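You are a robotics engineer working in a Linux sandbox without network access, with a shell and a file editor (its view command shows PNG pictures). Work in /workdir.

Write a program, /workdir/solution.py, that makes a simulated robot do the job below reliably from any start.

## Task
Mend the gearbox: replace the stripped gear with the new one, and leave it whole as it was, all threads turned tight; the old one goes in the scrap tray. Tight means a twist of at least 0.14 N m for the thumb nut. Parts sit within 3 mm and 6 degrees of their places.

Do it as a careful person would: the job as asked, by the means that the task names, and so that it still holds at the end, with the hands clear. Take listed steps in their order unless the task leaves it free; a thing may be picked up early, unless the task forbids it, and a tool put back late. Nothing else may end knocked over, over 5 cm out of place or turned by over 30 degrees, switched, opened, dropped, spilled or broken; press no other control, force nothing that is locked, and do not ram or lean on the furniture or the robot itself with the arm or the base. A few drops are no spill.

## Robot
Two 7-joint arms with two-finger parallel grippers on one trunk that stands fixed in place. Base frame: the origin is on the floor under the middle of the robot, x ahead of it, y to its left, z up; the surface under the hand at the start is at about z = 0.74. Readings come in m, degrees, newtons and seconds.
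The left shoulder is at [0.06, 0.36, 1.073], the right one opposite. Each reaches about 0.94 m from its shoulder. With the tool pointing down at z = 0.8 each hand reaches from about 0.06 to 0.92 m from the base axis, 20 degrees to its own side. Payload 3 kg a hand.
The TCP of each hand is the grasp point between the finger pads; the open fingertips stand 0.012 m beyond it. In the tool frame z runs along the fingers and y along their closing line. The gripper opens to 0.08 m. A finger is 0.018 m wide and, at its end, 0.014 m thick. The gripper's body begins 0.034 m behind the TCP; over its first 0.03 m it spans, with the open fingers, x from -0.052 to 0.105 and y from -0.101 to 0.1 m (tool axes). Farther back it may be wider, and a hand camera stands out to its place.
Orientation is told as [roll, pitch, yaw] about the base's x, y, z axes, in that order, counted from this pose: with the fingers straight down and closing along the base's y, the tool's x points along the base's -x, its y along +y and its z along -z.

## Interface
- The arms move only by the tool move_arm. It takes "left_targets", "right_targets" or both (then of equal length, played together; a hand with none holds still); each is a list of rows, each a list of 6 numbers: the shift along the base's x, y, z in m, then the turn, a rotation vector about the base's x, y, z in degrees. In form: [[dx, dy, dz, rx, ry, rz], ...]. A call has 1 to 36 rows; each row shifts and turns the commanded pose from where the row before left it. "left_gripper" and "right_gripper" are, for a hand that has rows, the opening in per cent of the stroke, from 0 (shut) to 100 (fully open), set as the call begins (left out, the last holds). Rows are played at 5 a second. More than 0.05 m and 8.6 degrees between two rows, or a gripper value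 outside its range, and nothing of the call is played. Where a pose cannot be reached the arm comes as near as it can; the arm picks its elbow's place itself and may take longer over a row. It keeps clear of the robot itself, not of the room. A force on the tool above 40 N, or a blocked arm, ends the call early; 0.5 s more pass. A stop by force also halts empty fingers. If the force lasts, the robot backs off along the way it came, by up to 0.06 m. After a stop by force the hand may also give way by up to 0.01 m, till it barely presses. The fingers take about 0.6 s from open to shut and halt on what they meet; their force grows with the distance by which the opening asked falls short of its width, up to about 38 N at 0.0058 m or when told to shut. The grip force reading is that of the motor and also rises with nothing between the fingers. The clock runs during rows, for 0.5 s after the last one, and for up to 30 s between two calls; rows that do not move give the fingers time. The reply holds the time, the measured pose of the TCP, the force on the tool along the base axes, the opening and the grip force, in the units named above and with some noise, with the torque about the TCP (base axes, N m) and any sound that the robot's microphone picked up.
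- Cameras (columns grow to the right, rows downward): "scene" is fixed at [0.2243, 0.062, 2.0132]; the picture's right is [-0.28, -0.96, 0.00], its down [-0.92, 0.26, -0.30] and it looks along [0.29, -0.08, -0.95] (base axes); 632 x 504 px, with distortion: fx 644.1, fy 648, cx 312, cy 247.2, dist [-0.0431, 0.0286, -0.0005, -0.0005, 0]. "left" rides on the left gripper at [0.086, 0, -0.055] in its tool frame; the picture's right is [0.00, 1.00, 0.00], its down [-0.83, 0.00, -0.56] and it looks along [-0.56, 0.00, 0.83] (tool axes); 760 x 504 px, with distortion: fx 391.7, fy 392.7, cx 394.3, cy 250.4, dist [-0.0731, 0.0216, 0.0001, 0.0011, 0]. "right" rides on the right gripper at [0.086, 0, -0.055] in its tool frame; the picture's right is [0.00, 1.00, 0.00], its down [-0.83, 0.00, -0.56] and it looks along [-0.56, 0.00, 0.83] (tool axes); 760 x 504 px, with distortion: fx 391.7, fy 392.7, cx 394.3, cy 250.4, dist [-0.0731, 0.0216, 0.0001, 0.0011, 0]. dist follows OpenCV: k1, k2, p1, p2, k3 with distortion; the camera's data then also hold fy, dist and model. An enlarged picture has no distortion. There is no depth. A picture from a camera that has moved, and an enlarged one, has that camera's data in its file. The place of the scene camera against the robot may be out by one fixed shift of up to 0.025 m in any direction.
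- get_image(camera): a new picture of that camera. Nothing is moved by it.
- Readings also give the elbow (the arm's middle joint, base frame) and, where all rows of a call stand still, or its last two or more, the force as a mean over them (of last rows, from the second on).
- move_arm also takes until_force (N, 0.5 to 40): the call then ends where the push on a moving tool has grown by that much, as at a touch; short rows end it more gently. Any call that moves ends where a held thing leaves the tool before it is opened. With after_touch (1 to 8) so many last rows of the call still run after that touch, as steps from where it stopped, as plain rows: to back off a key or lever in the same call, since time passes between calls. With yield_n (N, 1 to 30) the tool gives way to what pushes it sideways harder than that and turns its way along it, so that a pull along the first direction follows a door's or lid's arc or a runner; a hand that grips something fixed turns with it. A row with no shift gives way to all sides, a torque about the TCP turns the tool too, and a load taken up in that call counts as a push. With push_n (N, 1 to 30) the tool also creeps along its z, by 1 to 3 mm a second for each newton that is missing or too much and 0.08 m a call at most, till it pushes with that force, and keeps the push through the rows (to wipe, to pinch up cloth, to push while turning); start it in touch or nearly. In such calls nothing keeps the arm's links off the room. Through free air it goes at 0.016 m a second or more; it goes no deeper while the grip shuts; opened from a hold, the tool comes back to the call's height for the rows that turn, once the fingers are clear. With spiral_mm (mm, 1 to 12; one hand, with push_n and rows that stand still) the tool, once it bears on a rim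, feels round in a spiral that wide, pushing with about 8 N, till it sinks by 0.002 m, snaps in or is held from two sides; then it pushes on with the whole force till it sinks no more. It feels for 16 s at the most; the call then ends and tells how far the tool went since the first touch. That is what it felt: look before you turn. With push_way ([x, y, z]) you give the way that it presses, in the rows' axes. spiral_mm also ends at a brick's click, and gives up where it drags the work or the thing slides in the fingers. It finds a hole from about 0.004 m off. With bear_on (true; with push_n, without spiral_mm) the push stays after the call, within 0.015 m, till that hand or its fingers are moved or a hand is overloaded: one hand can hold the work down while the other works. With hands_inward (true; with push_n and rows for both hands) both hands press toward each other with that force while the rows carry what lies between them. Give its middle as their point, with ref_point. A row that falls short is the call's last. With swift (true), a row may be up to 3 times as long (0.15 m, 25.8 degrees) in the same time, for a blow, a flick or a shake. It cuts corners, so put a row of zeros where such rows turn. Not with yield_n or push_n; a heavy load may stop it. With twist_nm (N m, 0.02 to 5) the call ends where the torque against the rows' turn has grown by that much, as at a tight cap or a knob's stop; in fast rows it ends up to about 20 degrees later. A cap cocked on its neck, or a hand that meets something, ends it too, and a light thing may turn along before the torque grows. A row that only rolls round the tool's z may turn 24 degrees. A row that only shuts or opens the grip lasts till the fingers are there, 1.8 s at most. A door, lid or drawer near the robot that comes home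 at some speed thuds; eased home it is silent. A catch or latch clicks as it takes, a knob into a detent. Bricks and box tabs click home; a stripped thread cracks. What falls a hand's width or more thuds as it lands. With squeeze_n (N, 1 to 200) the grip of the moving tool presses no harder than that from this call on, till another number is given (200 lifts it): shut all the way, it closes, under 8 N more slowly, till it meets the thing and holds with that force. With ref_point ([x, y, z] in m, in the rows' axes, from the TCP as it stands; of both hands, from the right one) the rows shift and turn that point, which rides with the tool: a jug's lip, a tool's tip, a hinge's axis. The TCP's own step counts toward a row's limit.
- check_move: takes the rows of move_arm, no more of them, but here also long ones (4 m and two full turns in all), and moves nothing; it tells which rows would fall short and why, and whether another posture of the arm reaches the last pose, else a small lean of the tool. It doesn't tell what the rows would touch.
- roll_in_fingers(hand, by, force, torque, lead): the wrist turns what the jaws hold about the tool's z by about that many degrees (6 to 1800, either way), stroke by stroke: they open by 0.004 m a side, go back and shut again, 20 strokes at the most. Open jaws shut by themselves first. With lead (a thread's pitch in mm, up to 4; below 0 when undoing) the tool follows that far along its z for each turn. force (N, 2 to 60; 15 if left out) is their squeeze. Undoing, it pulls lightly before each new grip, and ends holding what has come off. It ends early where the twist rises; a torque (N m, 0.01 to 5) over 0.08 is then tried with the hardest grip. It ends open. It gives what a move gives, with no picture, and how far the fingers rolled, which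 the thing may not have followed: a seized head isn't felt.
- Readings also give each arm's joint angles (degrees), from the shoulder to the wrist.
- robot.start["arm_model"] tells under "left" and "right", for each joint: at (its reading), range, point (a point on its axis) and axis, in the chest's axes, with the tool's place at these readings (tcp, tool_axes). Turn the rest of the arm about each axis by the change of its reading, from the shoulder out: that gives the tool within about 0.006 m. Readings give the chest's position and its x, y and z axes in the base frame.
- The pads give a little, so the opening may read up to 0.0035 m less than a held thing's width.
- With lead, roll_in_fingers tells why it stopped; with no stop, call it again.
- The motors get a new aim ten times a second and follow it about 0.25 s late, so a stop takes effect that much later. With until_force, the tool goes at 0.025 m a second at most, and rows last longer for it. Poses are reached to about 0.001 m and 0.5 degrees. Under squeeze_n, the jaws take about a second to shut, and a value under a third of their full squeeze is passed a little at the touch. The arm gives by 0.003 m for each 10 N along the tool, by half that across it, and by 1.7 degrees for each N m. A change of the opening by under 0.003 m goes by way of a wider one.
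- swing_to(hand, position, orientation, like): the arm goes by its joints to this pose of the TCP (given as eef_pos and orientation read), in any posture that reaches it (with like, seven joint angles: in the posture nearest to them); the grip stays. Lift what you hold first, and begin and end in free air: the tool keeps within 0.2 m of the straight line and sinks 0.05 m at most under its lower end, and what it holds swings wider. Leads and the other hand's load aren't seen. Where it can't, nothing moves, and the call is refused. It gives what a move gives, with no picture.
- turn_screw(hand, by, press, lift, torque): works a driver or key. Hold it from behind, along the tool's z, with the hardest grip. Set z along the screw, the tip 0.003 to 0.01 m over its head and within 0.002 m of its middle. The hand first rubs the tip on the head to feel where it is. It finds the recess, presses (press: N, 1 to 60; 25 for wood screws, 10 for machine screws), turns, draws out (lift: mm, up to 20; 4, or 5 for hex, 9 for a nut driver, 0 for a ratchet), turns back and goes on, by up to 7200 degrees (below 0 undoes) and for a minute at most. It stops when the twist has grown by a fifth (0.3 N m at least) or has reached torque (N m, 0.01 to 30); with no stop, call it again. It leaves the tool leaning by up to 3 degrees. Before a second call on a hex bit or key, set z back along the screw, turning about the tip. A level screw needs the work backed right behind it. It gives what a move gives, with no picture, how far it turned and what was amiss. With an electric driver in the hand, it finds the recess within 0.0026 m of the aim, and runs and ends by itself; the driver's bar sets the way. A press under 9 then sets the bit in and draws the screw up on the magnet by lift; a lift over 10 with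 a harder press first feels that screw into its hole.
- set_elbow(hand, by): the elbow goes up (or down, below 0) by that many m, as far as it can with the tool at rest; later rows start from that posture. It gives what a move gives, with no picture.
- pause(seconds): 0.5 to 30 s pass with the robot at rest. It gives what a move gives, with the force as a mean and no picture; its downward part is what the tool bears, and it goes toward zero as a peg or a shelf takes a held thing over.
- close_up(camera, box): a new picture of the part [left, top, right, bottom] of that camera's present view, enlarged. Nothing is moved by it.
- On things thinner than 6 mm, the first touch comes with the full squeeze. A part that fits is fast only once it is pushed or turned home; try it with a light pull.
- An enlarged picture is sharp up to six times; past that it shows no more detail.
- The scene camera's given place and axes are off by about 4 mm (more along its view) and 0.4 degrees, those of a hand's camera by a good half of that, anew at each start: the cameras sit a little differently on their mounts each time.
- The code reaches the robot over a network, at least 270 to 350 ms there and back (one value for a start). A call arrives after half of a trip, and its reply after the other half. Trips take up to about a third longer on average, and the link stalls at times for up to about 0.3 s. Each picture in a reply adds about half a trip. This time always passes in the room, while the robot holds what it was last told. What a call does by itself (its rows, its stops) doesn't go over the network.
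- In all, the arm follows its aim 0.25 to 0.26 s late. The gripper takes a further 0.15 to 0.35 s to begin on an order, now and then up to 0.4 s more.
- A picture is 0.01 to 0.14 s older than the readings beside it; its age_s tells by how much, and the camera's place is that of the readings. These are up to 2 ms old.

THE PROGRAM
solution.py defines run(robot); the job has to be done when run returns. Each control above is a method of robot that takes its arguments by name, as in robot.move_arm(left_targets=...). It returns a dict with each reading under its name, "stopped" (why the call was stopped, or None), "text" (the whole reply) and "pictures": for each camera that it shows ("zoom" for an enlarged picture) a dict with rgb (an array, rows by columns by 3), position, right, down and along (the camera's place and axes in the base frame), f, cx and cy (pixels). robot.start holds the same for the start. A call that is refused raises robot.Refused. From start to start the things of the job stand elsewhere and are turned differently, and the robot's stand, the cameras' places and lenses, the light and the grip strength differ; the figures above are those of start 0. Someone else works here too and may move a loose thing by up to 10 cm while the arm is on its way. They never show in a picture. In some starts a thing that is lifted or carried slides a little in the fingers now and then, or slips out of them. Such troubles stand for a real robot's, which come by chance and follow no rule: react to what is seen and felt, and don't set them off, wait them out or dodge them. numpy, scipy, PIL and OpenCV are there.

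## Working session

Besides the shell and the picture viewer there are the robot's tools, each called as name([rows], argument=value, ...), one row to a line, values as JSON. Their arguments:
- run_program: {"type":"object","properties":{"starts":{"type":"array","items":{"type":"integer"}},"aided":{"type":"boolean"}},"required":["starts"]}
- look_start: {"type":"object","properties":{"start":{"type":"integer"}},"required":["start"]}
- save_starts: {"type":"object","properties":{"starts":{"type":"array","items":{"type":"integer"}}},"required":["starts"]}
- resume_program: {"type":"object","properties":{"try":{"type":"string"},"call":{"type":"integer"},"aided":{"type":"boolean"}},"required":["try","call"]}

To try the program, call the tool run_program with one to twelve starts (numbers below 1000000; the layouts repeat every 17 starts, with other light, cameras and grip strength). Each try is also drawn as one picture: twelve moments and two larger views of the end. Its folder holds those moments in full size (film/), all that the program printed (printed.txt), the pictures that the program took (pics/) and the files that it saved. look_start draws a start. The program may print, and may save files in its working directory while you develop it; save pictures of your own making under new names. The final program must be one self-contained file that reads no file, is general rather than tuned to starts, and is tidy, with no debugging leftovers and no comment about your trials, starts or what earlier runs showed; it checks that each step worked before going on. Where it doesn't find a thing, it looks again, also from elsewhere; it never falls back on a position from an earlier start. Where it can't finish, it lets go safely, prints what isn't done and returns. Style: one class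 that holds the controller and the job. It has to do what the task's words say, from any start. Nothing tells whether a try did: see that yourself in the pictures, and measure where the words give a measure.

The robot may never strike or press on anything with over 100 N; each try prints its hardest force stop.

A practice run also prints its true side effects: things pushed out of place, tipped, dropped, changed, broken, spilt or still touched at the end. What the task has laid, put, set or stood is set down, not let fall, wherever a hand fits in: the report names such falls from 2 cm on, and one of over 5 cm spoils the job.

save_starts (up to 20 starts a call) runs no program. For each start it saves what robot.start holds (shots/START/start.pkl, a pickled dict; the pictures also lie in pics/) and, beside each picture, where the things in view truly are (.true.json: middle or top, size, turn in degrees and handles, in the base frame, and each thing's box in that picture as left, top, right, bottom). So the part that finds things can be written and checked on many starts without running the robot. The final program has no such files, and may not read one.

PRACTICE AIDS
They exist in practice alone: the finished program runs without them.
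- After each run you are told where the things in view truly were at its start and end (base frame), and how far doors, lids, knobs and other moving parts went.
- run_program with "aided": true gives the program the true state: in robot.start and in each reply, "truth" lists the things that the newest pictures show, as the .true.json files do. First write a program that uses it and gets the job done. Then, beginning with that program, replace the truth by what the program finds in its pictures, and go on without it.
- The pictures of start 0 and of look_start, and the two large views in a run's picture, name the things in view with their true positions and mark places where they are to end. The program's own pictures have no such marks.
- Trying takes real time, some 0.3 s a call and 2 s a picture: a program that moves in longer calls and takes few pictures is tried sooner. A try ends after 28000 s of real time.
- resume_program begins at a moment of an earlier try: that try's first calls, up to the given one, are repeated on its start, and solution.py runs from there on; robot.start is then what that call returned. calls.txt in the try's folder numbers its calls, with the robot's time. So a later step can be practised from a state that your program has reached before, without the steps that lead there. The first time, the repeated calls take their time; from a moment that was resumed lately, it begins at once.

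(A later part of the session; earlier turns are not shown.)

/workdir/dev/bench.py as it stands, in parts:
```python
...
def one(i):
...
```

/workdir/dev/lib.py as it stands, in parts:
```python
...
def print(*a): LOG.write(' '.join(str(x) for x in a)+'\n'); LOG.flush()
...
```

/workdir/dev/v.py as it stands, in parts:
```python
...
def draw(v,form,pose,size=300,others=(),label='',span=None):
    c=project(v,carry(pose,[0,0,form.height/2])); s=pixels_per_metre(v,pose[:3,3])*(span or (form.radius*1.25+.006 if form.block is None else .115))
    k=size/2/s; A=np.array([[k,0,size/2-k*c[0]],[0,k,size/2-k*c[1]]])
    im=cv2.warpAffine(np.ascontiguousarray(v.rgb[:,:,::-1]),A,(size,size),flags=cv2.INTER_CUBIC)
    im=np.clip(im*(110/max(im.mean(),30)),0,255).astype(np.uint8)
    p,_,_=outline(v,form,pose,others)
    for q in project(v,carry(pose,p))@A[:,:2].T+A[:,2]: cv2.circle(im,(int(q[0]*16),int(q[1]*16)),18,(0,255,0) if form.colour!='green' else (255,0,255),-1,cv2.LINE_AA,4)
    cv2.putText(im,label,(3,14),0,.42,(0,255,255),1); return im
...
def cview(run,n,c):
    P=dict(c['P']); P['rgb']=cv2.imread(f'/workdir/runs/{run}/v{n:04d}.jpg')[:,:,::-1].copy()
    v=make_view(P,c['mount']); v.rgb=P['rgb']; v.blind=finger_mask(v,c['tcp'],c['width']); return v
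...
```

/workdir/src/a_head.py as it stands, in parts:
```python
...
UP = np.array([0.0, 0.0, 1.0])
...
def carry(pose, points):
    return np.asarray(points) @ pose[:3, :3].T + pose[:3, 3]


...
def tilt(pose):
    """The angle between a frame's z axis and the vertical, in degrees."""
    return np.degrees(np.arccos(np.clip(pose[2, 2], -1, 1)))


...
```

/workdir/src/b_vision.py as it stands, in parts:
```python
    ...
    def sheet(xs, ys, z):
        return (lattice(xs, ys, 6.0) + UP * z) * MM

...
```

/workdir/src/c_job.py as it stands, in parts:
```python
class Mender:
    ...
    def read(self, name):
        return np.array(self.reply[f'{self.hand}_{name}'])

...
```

```bash
cd /workdir && cat dev/f.py dev/dbg.py dev/show.py; cat dev/bench.txt | cut -c1-110
```

```text
exec(open('/workdir/dev/v.py').read())
exec(''.join(l for l in open('/workdir/src/c_job.py') if '#DEV' not in l))
import os
def mender(run,c):
    m=Mender(Record(start={})); m.hand=c['hand']; m.boxes={c['hand']:c['box']}; m.tray=c.get('tray')
    for p in m.parts: p.place,p.pose=c['parts'][p.name]
    f=f'/workdir/runs/{run}/map.pkl'
    if os.path.exists(f): m.map_frame,m.cells,m.bare,m.ground=pickle.load(open(f,'rb'))
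    else: m.map_frame=m.box; m.ground=np.zeros(MAP_SIZE)
    return m
def offline(run,C,ns,name,place,reach):
    m=mender(run,C[ns[-1]]); part=[p for p in m.parts if p.name==name][0]
    views=iter([cview(run,n,C[n]) for n in ns]); V=[]
    m.use=lambda h:None; m.best_hand=lambda p:(0,0); m.tcp=lambda:np.eye(4); m.spin=lambda *a:1.
    def look_at(*a):
        v=next(views,None)
        if v is not None: V.append(v)
        return v
    m.look_at=look_at
    global find_fallen
    ff=find_fallen
    find_fallen=lambda vs,*a: ff([v for v in vs if v is not None],*a)
    FITS.clear()
    try: pose,merit=m.find_near(part,place,reach,0)
    finally: find_fallen=ff
    return m,part,V,pose,merit
src=open('/workdir/dev/bench.py').read().split("if __name__")[0]; exec(src)
def dbg(i):
    r=one(i); t=cases[i]['t']; form=FORM[cases[i]['name']]; out=[r[1]]
    off=lambda p:f"{((carry(p,UP*form.height/2)-t['centre'])*1e3).round().astype(int)} t{tilt(p):.0f}"
    for g,p,score,col,merit in sorted(FITS,key=lambda f:-f[4])[:4]: out.append(f"     guess {off(g)} s{score/2:.2f} fit {off(p)} col {col:.2f} merit {merit:.2f}")
    return '\n'.join(out)
with Pool(2) as p: print('\n'.join(p.map(dbg,[int(a) for a in sys.argv[1:]],1)))
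exec(open('/workdir/dev/v.py').read())
cases=pickle.load(open('/workdir/dev/cases.pkl','rb')); ims=[]
for i in map(int,sys.argv[1:]):
    c=cases[i]; C=ctx(c['run']); form=FORM[c['name']]
    for n in c['ns']:
        v=cview(c['run'],n,C[n]); p=np.array(c['t']['centre']); q=project(v,p); s=pixels_per_metre(v,p)*(.05 if form.radius>.012 else .025); size=190
        k=size/2/s; A=np.array([[k,0,size/2-k*q[0]],[0,k,size/2-k*q[1]]])
        im=cv2.warpAffine(np.ascontiguousarray(v.rgb[:,:,::-1]),A,(size,size),flags=cv2.INTER_CUBIC)
        im=np.clip(im*(120/np.exp(table_colour(v).mean())),0,255).astype(np.uint8); cv2.putText(im,str(i),(3,14),0,.45,(0,255,255),1); ims.append(im)
sheet(ims,8)
ok  0 019_3:115 right nut r0.12 [164, 40, 10] t90 m0.58 rival0.00 e1.2 dt0 9s
ok  1 019_15:60 horn r0.12 [38, 64, 6] t0 m0.89 rival0.00 e0.9 dt3 10s
BAD 2 019_15:194 bridge r0.12 [22, 84, 6] t0 m0.32 rival0.29 e9.1 dt34 33s
BAD 3 019_15:207 bridge r0.03 [22, 84, 6] t0 m0.39 rival0.39 e45.7 dt63 32s
ok  4 019_15:230 output gear r0.12 [28, -67, 18] t0 m0.56 rival0.00 e0.9 dt1 52s
ok  5 019_15:242 output gear r0.27 [28, -67, 18] t0 m0.58 rival0.00 e0.8 dt1 284s
ok  6 019_15:254 output gear r0.03 [28, -67, 18] t0 m0.55 rival0.00 e1.1 dt1 20s
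abs 7 019_15:266 output gear r0.18 [28, -67, 18] t0 m0.21 rival0.21 e131.2 dt111 66s
FP  8 019_15:280 output gear r0.18 [29, -67, 20] t0 m0.32 rival0.23 e8.9 dt119 52s
ok  9 019_15:319 blue gear r0.12 [114, -85, 16] t14 m0.72 rival0.00 e1.6 dt3 17s
ok  10 019_15:331 blue gear r0.03 [114, -85, 16] t14 m0.84 rival0.00 e1.4 dt3 17s
ok  11 019_15:355 blue gear r0.12 [191, 40, 10] t0 m0.89 rival0.00 e1.0 dt1 15s
ok  12 019_15:394 stripped gear r0.12 [-32, -58, 19] t30 m0.76 rival0.00 e1.3 dt1 57s
ok  13 019_15:406 stripped gear r0.03 [-32, -58, 19] t30 m0.77 rival0.00 e1.1 dt1 29s
ok  14 019_15:429 stripped gear r0.12 [-37, -58, 9] t0 m0.77 rival0.22 e1.1 dt0 58s
ok  15 019_15:478 new gear r0.12 [-37, 5, 75] t41 m0.45 rival0.21 e0.3 dt1 70s
ok  16 019_15:490 new gear r0.27 [-37, 5, 75] t41 m0.52 rival0.28 e0.6 dt2 123s
abs 17 019_15:504 new gear r0.18 [-35, 5, 77] t41 m0.54 rival0.00 e2.7 dt2 61s
abs 18 019_15:516 new gear r0.18 [-35, 5, 77] t41 m0.37 rival0.18 e4.0 dt2 43s
FP  19 019_15:528 new gear r0.18 [-35, 5, 77] t41 m0.26 rival0.26 e145.2 dt37 84s
abs 20 019_15:542 new gear r0.18 [-37, 5, 75] t41 m0.23 rival0.23 e107.4 dt9 58s
abs 21 019_15:554 new gear r0.18 [-37, 5, 75] t41 m0.43 rival0.26 e0.8 dt1 68s
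BAD 22 019_15:654 new gear r0.03 [-37, 5, 75] t41 m0.31 rival0.18 e10.6 dt100 32s
ok  23 020_0:120 right nut r0.12 [101, -83, 9] t90 m0.60 rival0.13 e1.7 dt1 7s
ok  24 020_0:132 right nut r0.03 [101, -83, 9] t90 m0.61 rival0.00 e1.6 dt1 4s
ok  25 020_0:156 right nut r0.12 [172, -57, 5] t0 m0.85 rival0.12 e1.8 dt2 8s
ok  26 020_0:222 left nut r0.12 [-122, -34, 8] t0 m0.86 rival0.00 e2.2 dt1 9s
ok  27 020_0:236 left nut r0.03 [-122, -34, 8] t0 m0.86 rival0.00 e2.5 dt1 8s
ok  28 020_0:259 bridge r0.12 [-66, 64, 8] t0 m0.88 rival0.46 e2.7 dt0 35s
ok  29 020_0:271 bridge r0.03 [-66, 64, 8] t0 m0.90 rival0.46 e2.6 dt0 34s
abs 30 020_0:297 output gear r0.12 [446, -145, -720] t0 m0.17 rival0.17 e870.9 dt160 31s
abs 31 020_0:310 output gear r0.03 [447, -145, -723] t0 m0.11 rival0.11 e747.0 dt89 6s
ok  32 020_0:335 blue gear r0.12 [1, 0, 51] t0 m0.68 rival0.00 e1.3 dt2 33s
ok  33 020_0:359 blue gear r0.12 [-3, -74, 11] t144 m0.81 rival0.00 e1.4 dt1 22s
ok  34 020_0:373 blue gear r0.03 [-3, -74, 11] t144 m0.83 rival0.00 e1.5 dt1 23s
ok  35 020_0:411 blue gear r0.12 [-110, -110, 12] t0 m0.88 rival0.00 e2.2 dt0 14s
ok  36 020_2:63 horn r0.12 [23, -94, 6] t0 m0.87 rival0.00 e1.6 dt2 12s
ok  37 020_2:75 horn r0.03 [23, -94, 6] t0 m0.85 rival0.00 e1.6 dt2 10s
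ok  38 020_2:199 left nut r0.12 [-121, -34, 7] t0 m0.87 rival0.00 e2.0 dt0 9s
ok  39 020_2:211 left nut r0.03 [-121, -34, 7] t0 m0.84 rival0.00 e1.9 dt1 9s
ok  40 020_2:268 blue gear r0.12 [59, 66, 10] t0 m0.84 rival0.00 e1.5 dt1 18s
ok  41 020_2:281 blue gear r0.03 [59, 66, 10] t0 m0.87 rival0.00 e1.5 dt2 19s
ok  42 020_2:305 sleeve r0.12 [-58, -53, 6] t90 m0.45 rival0.32 e1.5 dt1 33s
BAD 43 020_2:348 sleeve r0.12 [-70, -50, 6] t90 m0.41 rival0.31 e3.6 dt29 28s
ok  44 020_3:59 horn r0.12 [174, -98, 6] t180 m0.83 rival0.00 e0.5 dt1 7s
BAD 45 020_3:71 horn r0.03 [174, -98, 6] t180 m0.48 rival0.00 e4.5 dt162 7s
ok  46 020_3:107 horn r0.12 [132, -148, 4] t0 m0.87 rival0.11 e2.5 dt2 5s
ok  47 020_3:253 output gear r0.12 [68, -137, 14] t125 m0.60 rival0.21 e1.1 dt0 34s
ok  48 020_3:266 output gear r0.03 [68, -137, 14] t125 m0.68 rival0.35 e0.9 dt0 14s
ok  49 020_3:290 output gear r0.12 [133, -49, 14] t125 m0.66 rival0.18 e1.2 dt0 30s
ok  50 020_3:314 output gear r0.12 [148, -30, 14] t125 m0.48 rival0.00 e1.9 dt2 34s
ok  51 020_3:328 output gear r0.03 [149, -31, 12] t125 m0.60 rival0.00 e2.6 dt0 18s
ok  52 020_3:353 output gear r0.12 [148, -45, 14] t125 m0.67 rival0.19 e1.6 dt0 32s
ok  53 020_3:401 output gear r0.12 [136, -39, 14] t125 m0.58 rival0.20 e1.0 dt3 33s
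ok  54 020_3:438 output gear r0.12 [216, -11, 16] t0 m0.58 rival0.16 e1.7 dt2 16s
ok  55 020_3:466 blue gear r0.12 [-43, -80, 12] t142 m0.74 rival0.00 e0.8 dt1 18s
ok  56 020_3:478 blue gear r0.03 [-43, -80, 12] t142 m0.79 rival0.00 e1.0 dt1 15s
ok  57 020_3:518 blue gear r0.12 [-99, -85, 12] t144 m0.78 rival0.00 e1.0 dt1 12s
ok  58 020_3:530 blue gear r0.03 [-99, -85, 12] t144 m0.83 rival0.00 e0.9 dt1 12s
ok  59 020_3:601 blue gear r0.12 [140, -71, 8] t0 m0.84 rival0.00 e2.4 dt1 10s
BAD 60 020_3:625 sleeve r0.12 [-18, -151, 10] t90 m0.35 rival0.34 e4.8 dt19 27s
BAD 61 020_3:637 sleeve r0.03 [-18, -151, 10] t90 m0.22 rival0.22 e10.5 dt0 8s
BAD 62 020_3:654 sleeve r0.12 [-21, -154, 10] t90 m0.39 rival0.39 e119.6 dt42 30s
ok  63 020_5:110 right nut r0.12 [123, 30, 7] t0 m0.85 rival0.00 e1.2 dt1 7s
ok  64 020_5:122 right nut r0.03 [123, 30, 7] t0 m0.85 rival0.00 e1.2 dt2 8s
ok  65 020_5:186 left nut r0.12 [-172, -40, 7] t0 m0.85 rival0.00 e1.5 dt1 4s
BAD 66 020_5:209 bridge r0.12 [12, -96, 7] t180 m0.28 rival0.28 e32.5 dt88 43s
BAD 67 020_5:221 bridge r0.03 [12, -96, 7] t180 m0.34 rival0.34 e39.9 dt82 37s
ok  68 020_5:245 output gear r0.12 [-26, 97, 15] t125 m0.54 rival0.19 e1.4 dt0 32s
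ok  69 020_5:257 output gear r0.03 [-26, 97, 15] t125 m0.62 rival0.14 e1.1 dt0 14s
ok  70 020_5:281 output gear r0.12 [194, -57, 19] t0 m0.58 rival0.19 e1.9 dt2 19s
ok  71 020_5:305 blue gear r0.12 [3, 66, 11] t0 m0.87 rival0.00 e1.9 dt2 14s
ok  72 020_5:347 stripped gear r0.12 [-30, -78, 22] t0 m0.75 rival0.00 e1.3 dt1 36s
ok  73 020_5:359 stripped gear r0.03 [-30, -78, 22] t0 m0.76 rival0.00 e1.9 dt1 18s
ok  74 020_5:388 stripped gear r0.12 [-33, -171, 14] t0 m0.81 rival0.23 e1.6 dt0 45s
ok  75 020_5:414 new gear r0.12 [-2, -55, 23] t44 m0.51 rival0.00 e1.4 dt2 26s
ok  76 020_5:426 new gear r0.03 [-2, -55, 23] t44 m0.60 rival0.00 e1.2 dt2 26s
ok  77 020_5:450 new gear r0.12 [-151, -121, 10] t0 m0.71 rival0.00 e1.1 dt2 28s
BAD 78 020_5:497 sleeve r0.12 [-32, 59, 7] t90 m0.36 rival0.36 e93.5 dt15 33s
ok  79 020_5:511 sleeve r0.03 [-32, 58, 7] t90 m0.29 rival0.28 e2.1 dt0 12s
ok  80 020_5:628 sleeve r0.12 [-22, 61, 7] t90 m0.33 rival0.28 e2.2 dt6 37s
ok  81 020_7:113 right nut r0.12 [231, 82, 6] t180 m0.73 rival0.03 e1.1 dt2 6s
BAD 82 020_7:126 right nut r0.03 [231, 82, 6] t180 m0.74 rival0.00 e2.1 dt170 5s
ok  83 020_7:164 right nut r0.12 [160, -59, 6] t0 m0.84 rival0.22 e1.3 dt2 7s
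ok  84 020_7:268 output gear r0.12 [44, 125, 18] t0 m0.54 rival0.10 e1.4 dt2 31s
ok  85 020_7:280 output gear r0.03 [44, 125, 18] t0 m0.54 rival0.00 e1.6 dt2 12s
ok  86 020_7:302 blue gear r0.12 [-27, -77, 10] t0 m0.82 rival0.00 e0.4 dt2 18s
ok  87 020_7:314 blue gear r0.03 [-27, -77, 10] t0 m0.81 rival0.00 e0.5 dt1 15s
ok  88 020_7:368 new gear r0.12 [47, -103, 9] t180 m0.88 rival0.00 e1.8 dt2 44s
ok  89 020_7:380 new gear r0.03 [47, -103, 9] t180 m0.85 rival0.00 e1.5 dt2 25s
ok  90 020_7:416 new gear r0.12 [88, -120, 10] t0 m0.80 rival0.29 e1.0 dt1 55s
ok  91 020_7:464 sleeve r0.12 [-33, 0, 57] t0 m0.35 rival0.34 e0.7 dt1 36s
ok  92 020_7:536 output gear r0.12 [93, -98, 18] t0 m0.54 rival0.13 e0.9 dt2 22s
ok  93 020_7:581 bridge r0.12 [0, 61, 6] t0 m0.87 rival0.36 e0.9 dt2 43s
ok  94 020_7:593 bridge r0.03 [0, 61, 6] t0 m0.88 rival0.36 e0.9 dt1 40s
abs 95 020_11:58 horn r0.12 [116, 386, -723] t90 m0.14 rival0.14 e900.2 dt49 7s
abs 96 020_11:82 horn r0.27 [116, 386, -723] t90 m0.21 rival0.21 e900.5 dt41 8s
abs 97 020_11:107 horn r0.18 [117, 384, -721] t90 m0.18 rival0.18 e898.1 dt35 7s
ok  98 021_22:58 horn r0.12 [33, 0, 86] t0 m0.80 rival0.00 e1.2 dt4 25s
ok  99 021_26:503 horn r0.12 [31, 0, 83] t0 m0.83 rival0.32 e1.2 dt2 25s
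```

```bash
cd /workdir && python dev/dbg.py 2 66 45 82 && python dev/show.py 2 66 45 82 60 78 && cat dev/v.py | head -60
```

```text
BAD 2 019_15:194 bridge r0.12 [22, 84, 6] t0 m0.32 rival0.29 e9.1 dt34 31s
     guess [-1 -2  9] t30 s0.35 fit [-1 -1  9] t34 col 0.96 merit 0.32
     guess [-1 -2  9] t45 s0.32 fit [-2 -1  9] t46 col 0.93 merit 0.31
     guess [  9 -28   9] t90 s0.23 fit [  8 -28  10] t94 col 0.80 merit 0.29
     guess [ 3 -2 10] t60 s0.31 fit [ 4 -2 11] t62 col 0.98 merit 0.29
BAD 66 020_5:209 bridge r0.12 [12, -96, 7] t180 m0.28 rival0.28 e32.5 dt88 48s
     guess [23 18 15] t90 s0.28 fit [22 18 15] t92 col 0.87 merit 0.28
     guess [ 9  4 18] t60 s0.24 fit [ 8  4 17] t68 col 0.92 merit 0.27
     guess [15 32 31] t75 s0.27 fit [15 32 31] t78 col 0.85 merit 0.25
     guess [11 24 30] t75 s0.28 fit [11 24 30] t78 col 0.88 merit 0.25
BAD 45 020_3:71 horn r0.03 [174, -98, 6] t180 m0.48 rival0.00 e4.5 dt162 10s
     guess [0 2 6] t20 s0.54 fit [-1  0  4] t18 col 1.00 merit 0.48
     guess [0 2 6] t160 s0.48 fit [-1  0  4] t163 col 1.00 merit 0.46
     guess [0 0 8] t30 s0.51 fit [-1 -1  8] t30 col 1.00 merit 0.42
     guess [0 4 1] t0 s0.48 fit [0 4 0] t2 col 1.00 merit 0.36
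BAD 82 020_7:126 right nut r0.03 [231, 82, 6] t180 m0.74 rival0.00 e2.1 dt170 6s
     guess [1 1 1] t10 s0.73 fit [ 1  1 -1] t10 col 1.00 merit 0.74
     guess [1 1 0] t0 s0.82 fit [ 1  1 -2] t1 col 1.00 merit 0.73
     guess [1 1 0] t180 s0.77 fit [1 1 0] t179 col 1.00 merit 0.73
     guess [7 1 0] t180 s0.26 fit [6 1 0] t178 col 0.94 merit 0.27
import sys,pickle,glob,json,time
exec(''.join(open(f).read() for f in sorted(glob.glob('/workdir/src/[ab]_*.py'))))
np.set_printoptions(precision=2,suppress=True,linewidth=170)
def load(f,mount=np.eye(4)):
    P,r=pickle.load(open(f'/workdir/runs/{f}.pkl','rb')); v=make_view(P,mount); v.rgb=P['rgb']; v.r=r
    for h in HANDS:
        if np.linalg.norm(np.array(r[h+'_eef_pos'])-P['position'])<.11:
            v.tcp=tcp(r,h); v.tcp[:3,3]+=v.given[:3,3]-carry(v.tcp,CAMERA_AT); v.blind=finger_mask(v,v.tcp,r[h+'_grip_width'])
    return v
def tcp(r,h): return frame(r[h+'_eef_pos'],Rotation.from_euler('xyz',r[h+'_orientation'],degrees=True).as_matrix()@TOOL_DOWN)
def small(x): return frame(np.array(x[:3])*1e-3,Rotation.from_rotvec(x[3:6],degrees=True).as_matrix())
def truebox(i):
    for c in ['scene','left','right']:
        for t in json.load(open(f'/workdir/shots/{i%17}/pics/000_{c}.true.json'))['things']:
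            if t['name']=='red bridge': return frame(t['centre'][:2]+[.74],turn('z',-102.6))
def draw(v,form,pose,size=300,others=(),label='',span=None):
    c=project(v,carry(pose,[0,0,form.height/2])); s=pixels_per_metre(v,pose[:3,3])*(span or (form.radius*1.25+.006 if form.block is None else .115))
    k=size/2/s; A=np.array([[k,0,size/2-k*c[0]],[0,k,size/2-k*c[1]]])
    im=cv2.warpAffine(np.ascontiguousarray(v.rgb[:,:,::-1]),A,(size,size),flags=cv2.INTER_CUBIC)
    im=np.clip(im*(110/max(im.mean(),30)),0,255).astype(np.uint8)
    p,_,_=outline(v,form,pose,others)
    for q in project(v,carry(pose,p))@A[:,:2].T+A[:,2]: cv2.circle(im,(int(q[0]*16),int(q[1]*16)),18,(0,255,0) if form.colour!='green' else (255,0,255),-1,cv2.LINE_AA,4)
    cv2.putText(im,label,(3,14),0,.42,(0,255,255),1); return im
def sheet(ims,cols,name='m'):
    ims=list(ims)
    while len(ims)%cols: ims.append(ims[0]*0)
    cv2.imwrite(f'/workdir/pics/{name}.png',np.vstack([np.hstack(ims[i:i+cols]) for i in range(0,len(ims),cols)]))
NAMES={'horn': 'round horn', 'right nut': 'thumb nut', 'left nut': 'thumb nut', 'bridge': 'red bridge', 'sleeve': 'spacer sleeve'}
FORM={p[0]:p[1] for p in PARTS}
def ctx(run): return pickle.load(open(f'/workdir/runs/{run}/ctx.pkl','rb'))
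def cview(run,n,c):
    P=dict(c['P']); P['rgb']=cv2.imread(f'/workdir/runs/{run}/v{n:04d}.jpg')[:,:,::-1].copy()
    v=make_view(P,c['mount']); v.rgb=P['rgb']; v.blind=finger_mask(v,c['tcp'],c['width']); return v
def ctrue(c,name,near):
    T=[t for t in c['truth'] if t['name']==NAMES.get(name,name) and 'centre' in t]
    return min(T,key=lambda t:np.linalg.norm(np.array(t['centre'])-near)) if T else None
FITS=[]
def dev_fit(form,*a): FITS.append(a)
```

View /workdir/pics/m.png

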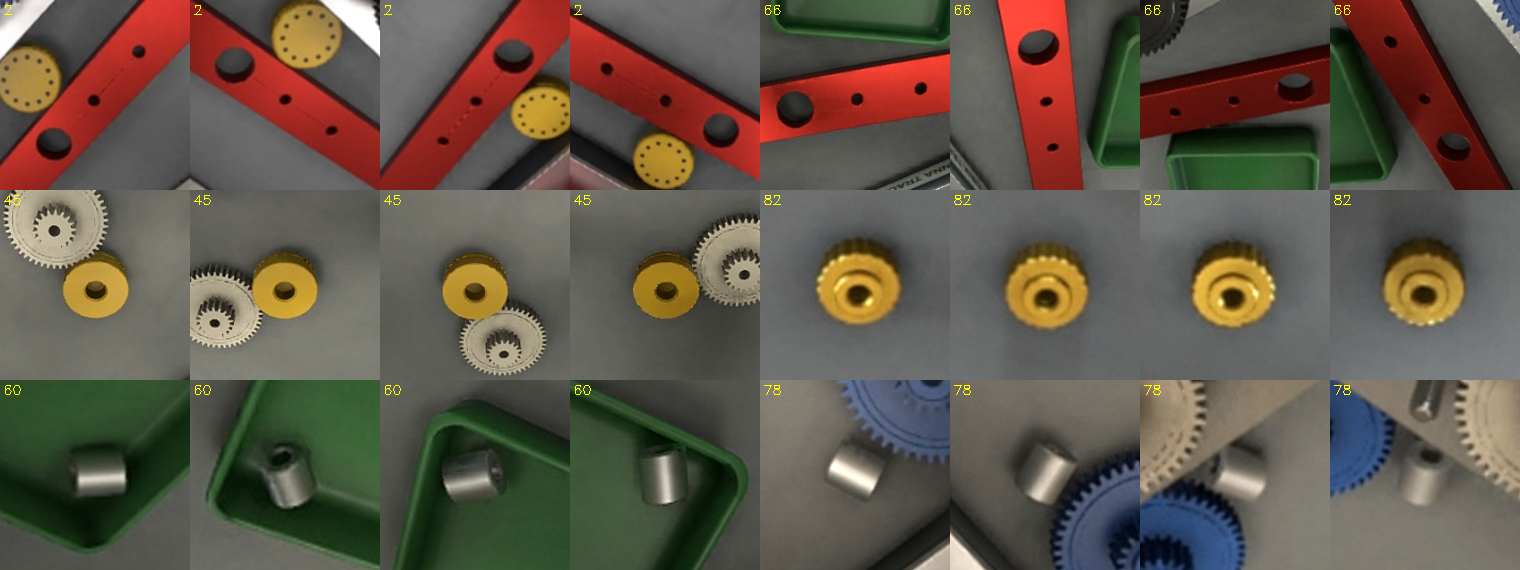

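```bash
cd /workdir && cat > dev/dbg.py <<'E'
src=open('/workdir/dev/bench.py').read().split("if __name__")[0]; exec(src)
def dbg(i):
    r=one(i); c=cases[i]; t=c['t']; form=FORM[c['name']]; out=[r[1]]; C=ctx(c['run']); I=np.linalg.inv(C[c['ns'][-1]]['box']); ims=[]
    off=lambda p:f"{((carry(p,UP*form.height/2)-t['centre'])*1e3).round().astype(int)} t{tilt(p):.0f}"
    V=[cview(c['run'],n,C[n]) for n in c['ns']]
    for k,(g,p,score,col,merit) in enumerate(sorted(FITS,key=lambda f:-f[4])[:4]):
        out.append(f"     guess {off(g)} s{score/2:.2f} fit {off(p)} at {(carry(I,p[:3,3])*1e3).round().astype(int)} col {col:.2f} merit {merit:.2f}")
        if k<2: ims+=[draw(v,form,p,190,label=f'{i} {k} {merit:.2f}') for v in V]
    return '\n'.join(out),ims
with Pool(2) as p: R=p.map(dbg,[int(a) for a in sys.argv[1:]],1)
print('\n'.join(r[0] for r in R)); sheet([im for r in R for im in r[1]],8)
E
python dev/dbg.py 43 60 62 78 80 91
```

```text
BAD 43 020_2:348 sleeve r0.12 [-70, -50, 6] t90 m0.41 rival0.31 e3.6 dt29 33s
     guess [-2  0  2] t60 s0.43 fit [-3  0  2] t61 at [-70 -58   5] col 1.00 merit 0.41
     guess [ 12 -32  25] t60 s0.33 fit [ 12 -31  25] t58 at [-42 -37  28] col 0.87 merit 0.31
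     guess [32 24 29] t90 s0.28 fit [32 25 30] t86 at [-108  -25   35] col 1.00 merit 0.31
     guess [ 0 -2  1] t80 s0.29 fit [ 0 -2  2] t81 at [-67 -56   7] col 1.00 merit 0.31
BAD 60 020_3:625 sleeve r0.12 [-18, -151, 10] t90 m0.35 rival0.34 e4.8 dt19 37s
     guess [ 2 -2  3] t70 s0.31 fit [ 2 -2  4] t71 at [ -14 -143   12] col 0.81 merit 0.35
     guess [-2  2 12] t40 s0.31 fit [-1  2 11] t41 at [ -23 -149   16] col 0.87 merit 0.34
     guess [118 -14  21] t60 s0.30 fit [119 -14  22] t57 at [-30 -36  28] col 1.00 merit 0.34
     guess [134  50  23] t70 s0.25 fit [135  49  22] t65 at [-96 -36  29] col 0.98 merit 0.26
BAD 62 020_3:654 sleeve r0.12 [-21, -154, 10] t90 m0.39 rival0.39 e119.6 dt42 34s
     guess [ 89 -78  14] t50 s0.39 fit [ 89 -78  14] t48 at [ 36 -54  20] col 1.00 merit 0.39
     guess [ 91 -72  14] t50 s0.36 fit [ 91 -72  14] t48 at [ 30 -54  20] col 1.00 merit 0.38
     guess [ 93 -74  13] t40 s0.38 fit [ 93 -74  12] t40 at [ 30 -51  17] col 1.00 merit 0.36
     guess [-1  2 -2] t70 s0.28 fit [-1  2 -3] t72 at [ -24 -161    6] col 0.96 merit 0.33
BAD 78 020_5:497 sleeve r0.12 [-32, 59, 7] t90 m0.36 rival0.36 e93.5 dt15 31s
     guess [-90   5  27] t80 s0.31 fit [-89   5  27] t75 at [-17 -36  32] col 1.00 merit 0.36
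     guess [ 0  1 -1] t90 s0.35 fit [ 0  2 -1] t92 at [-28  60   7] col 1.00 merit 0.30
     guess [-168   63   11] t60 s0.28 fit [-168   63   12] t65 at [ -61 -117   17] col 0.52 merit 0.28
     guess [-66 -39  29] t70 s0.30 fit [-66 -39  30] t69 at [20  8 35] col 0.88 merit 0.22
ok  80 020_5:628 sleeve r0.12 [-22, 61, 7] t90 m0.33 rival0.28 e2.2 dt6 35s
     guess [2 2 0] t80 s0.26 fit [ 1  1 -1] t84 at [-22  56   6] col 1.00 merit 0.33
     guess [ 0  4 -1] t90 s0.35 fit [1 3 0] t90 at [-32  60   7] col 1.00 merit 0.32
     guess [-70 -28  29] t80 s0.26 fit [-69 -29  29] t78 at [21  6 34] col 0.98 merit 0.28
     guess [-42  64  39] t80 s0.26 fit [-42  64  40] t80 at [-76  12  46] col 0.97 merit 0.28
ok  91 020_7:464 sleeve r0.12 [-33, 0, 57] t0 m0.35 rival0.34 e0.7 dt1 39s
     guess [ 0 -1 -1] t0 s0.30 fit [ 0 -1  0] t1 at [-33   0  50] col 1.00 merit 0.35
     guess [ 39  74 -49] t70 s0.32 fit [ 38  74 -48] t75 at [-114   26    7] col 1.00 merit 0.34
     guess [-2  0 -1] t10 s0.30 fit [-1 -1  0] t11 at [-32  -2  50] col 1.00 merit 0.33
     guess [ 39 -32 -49] t70 s0.28 fit [ 37 -32 -49] t71 at [-11  49   6] col 0.97 merit 0.31
```

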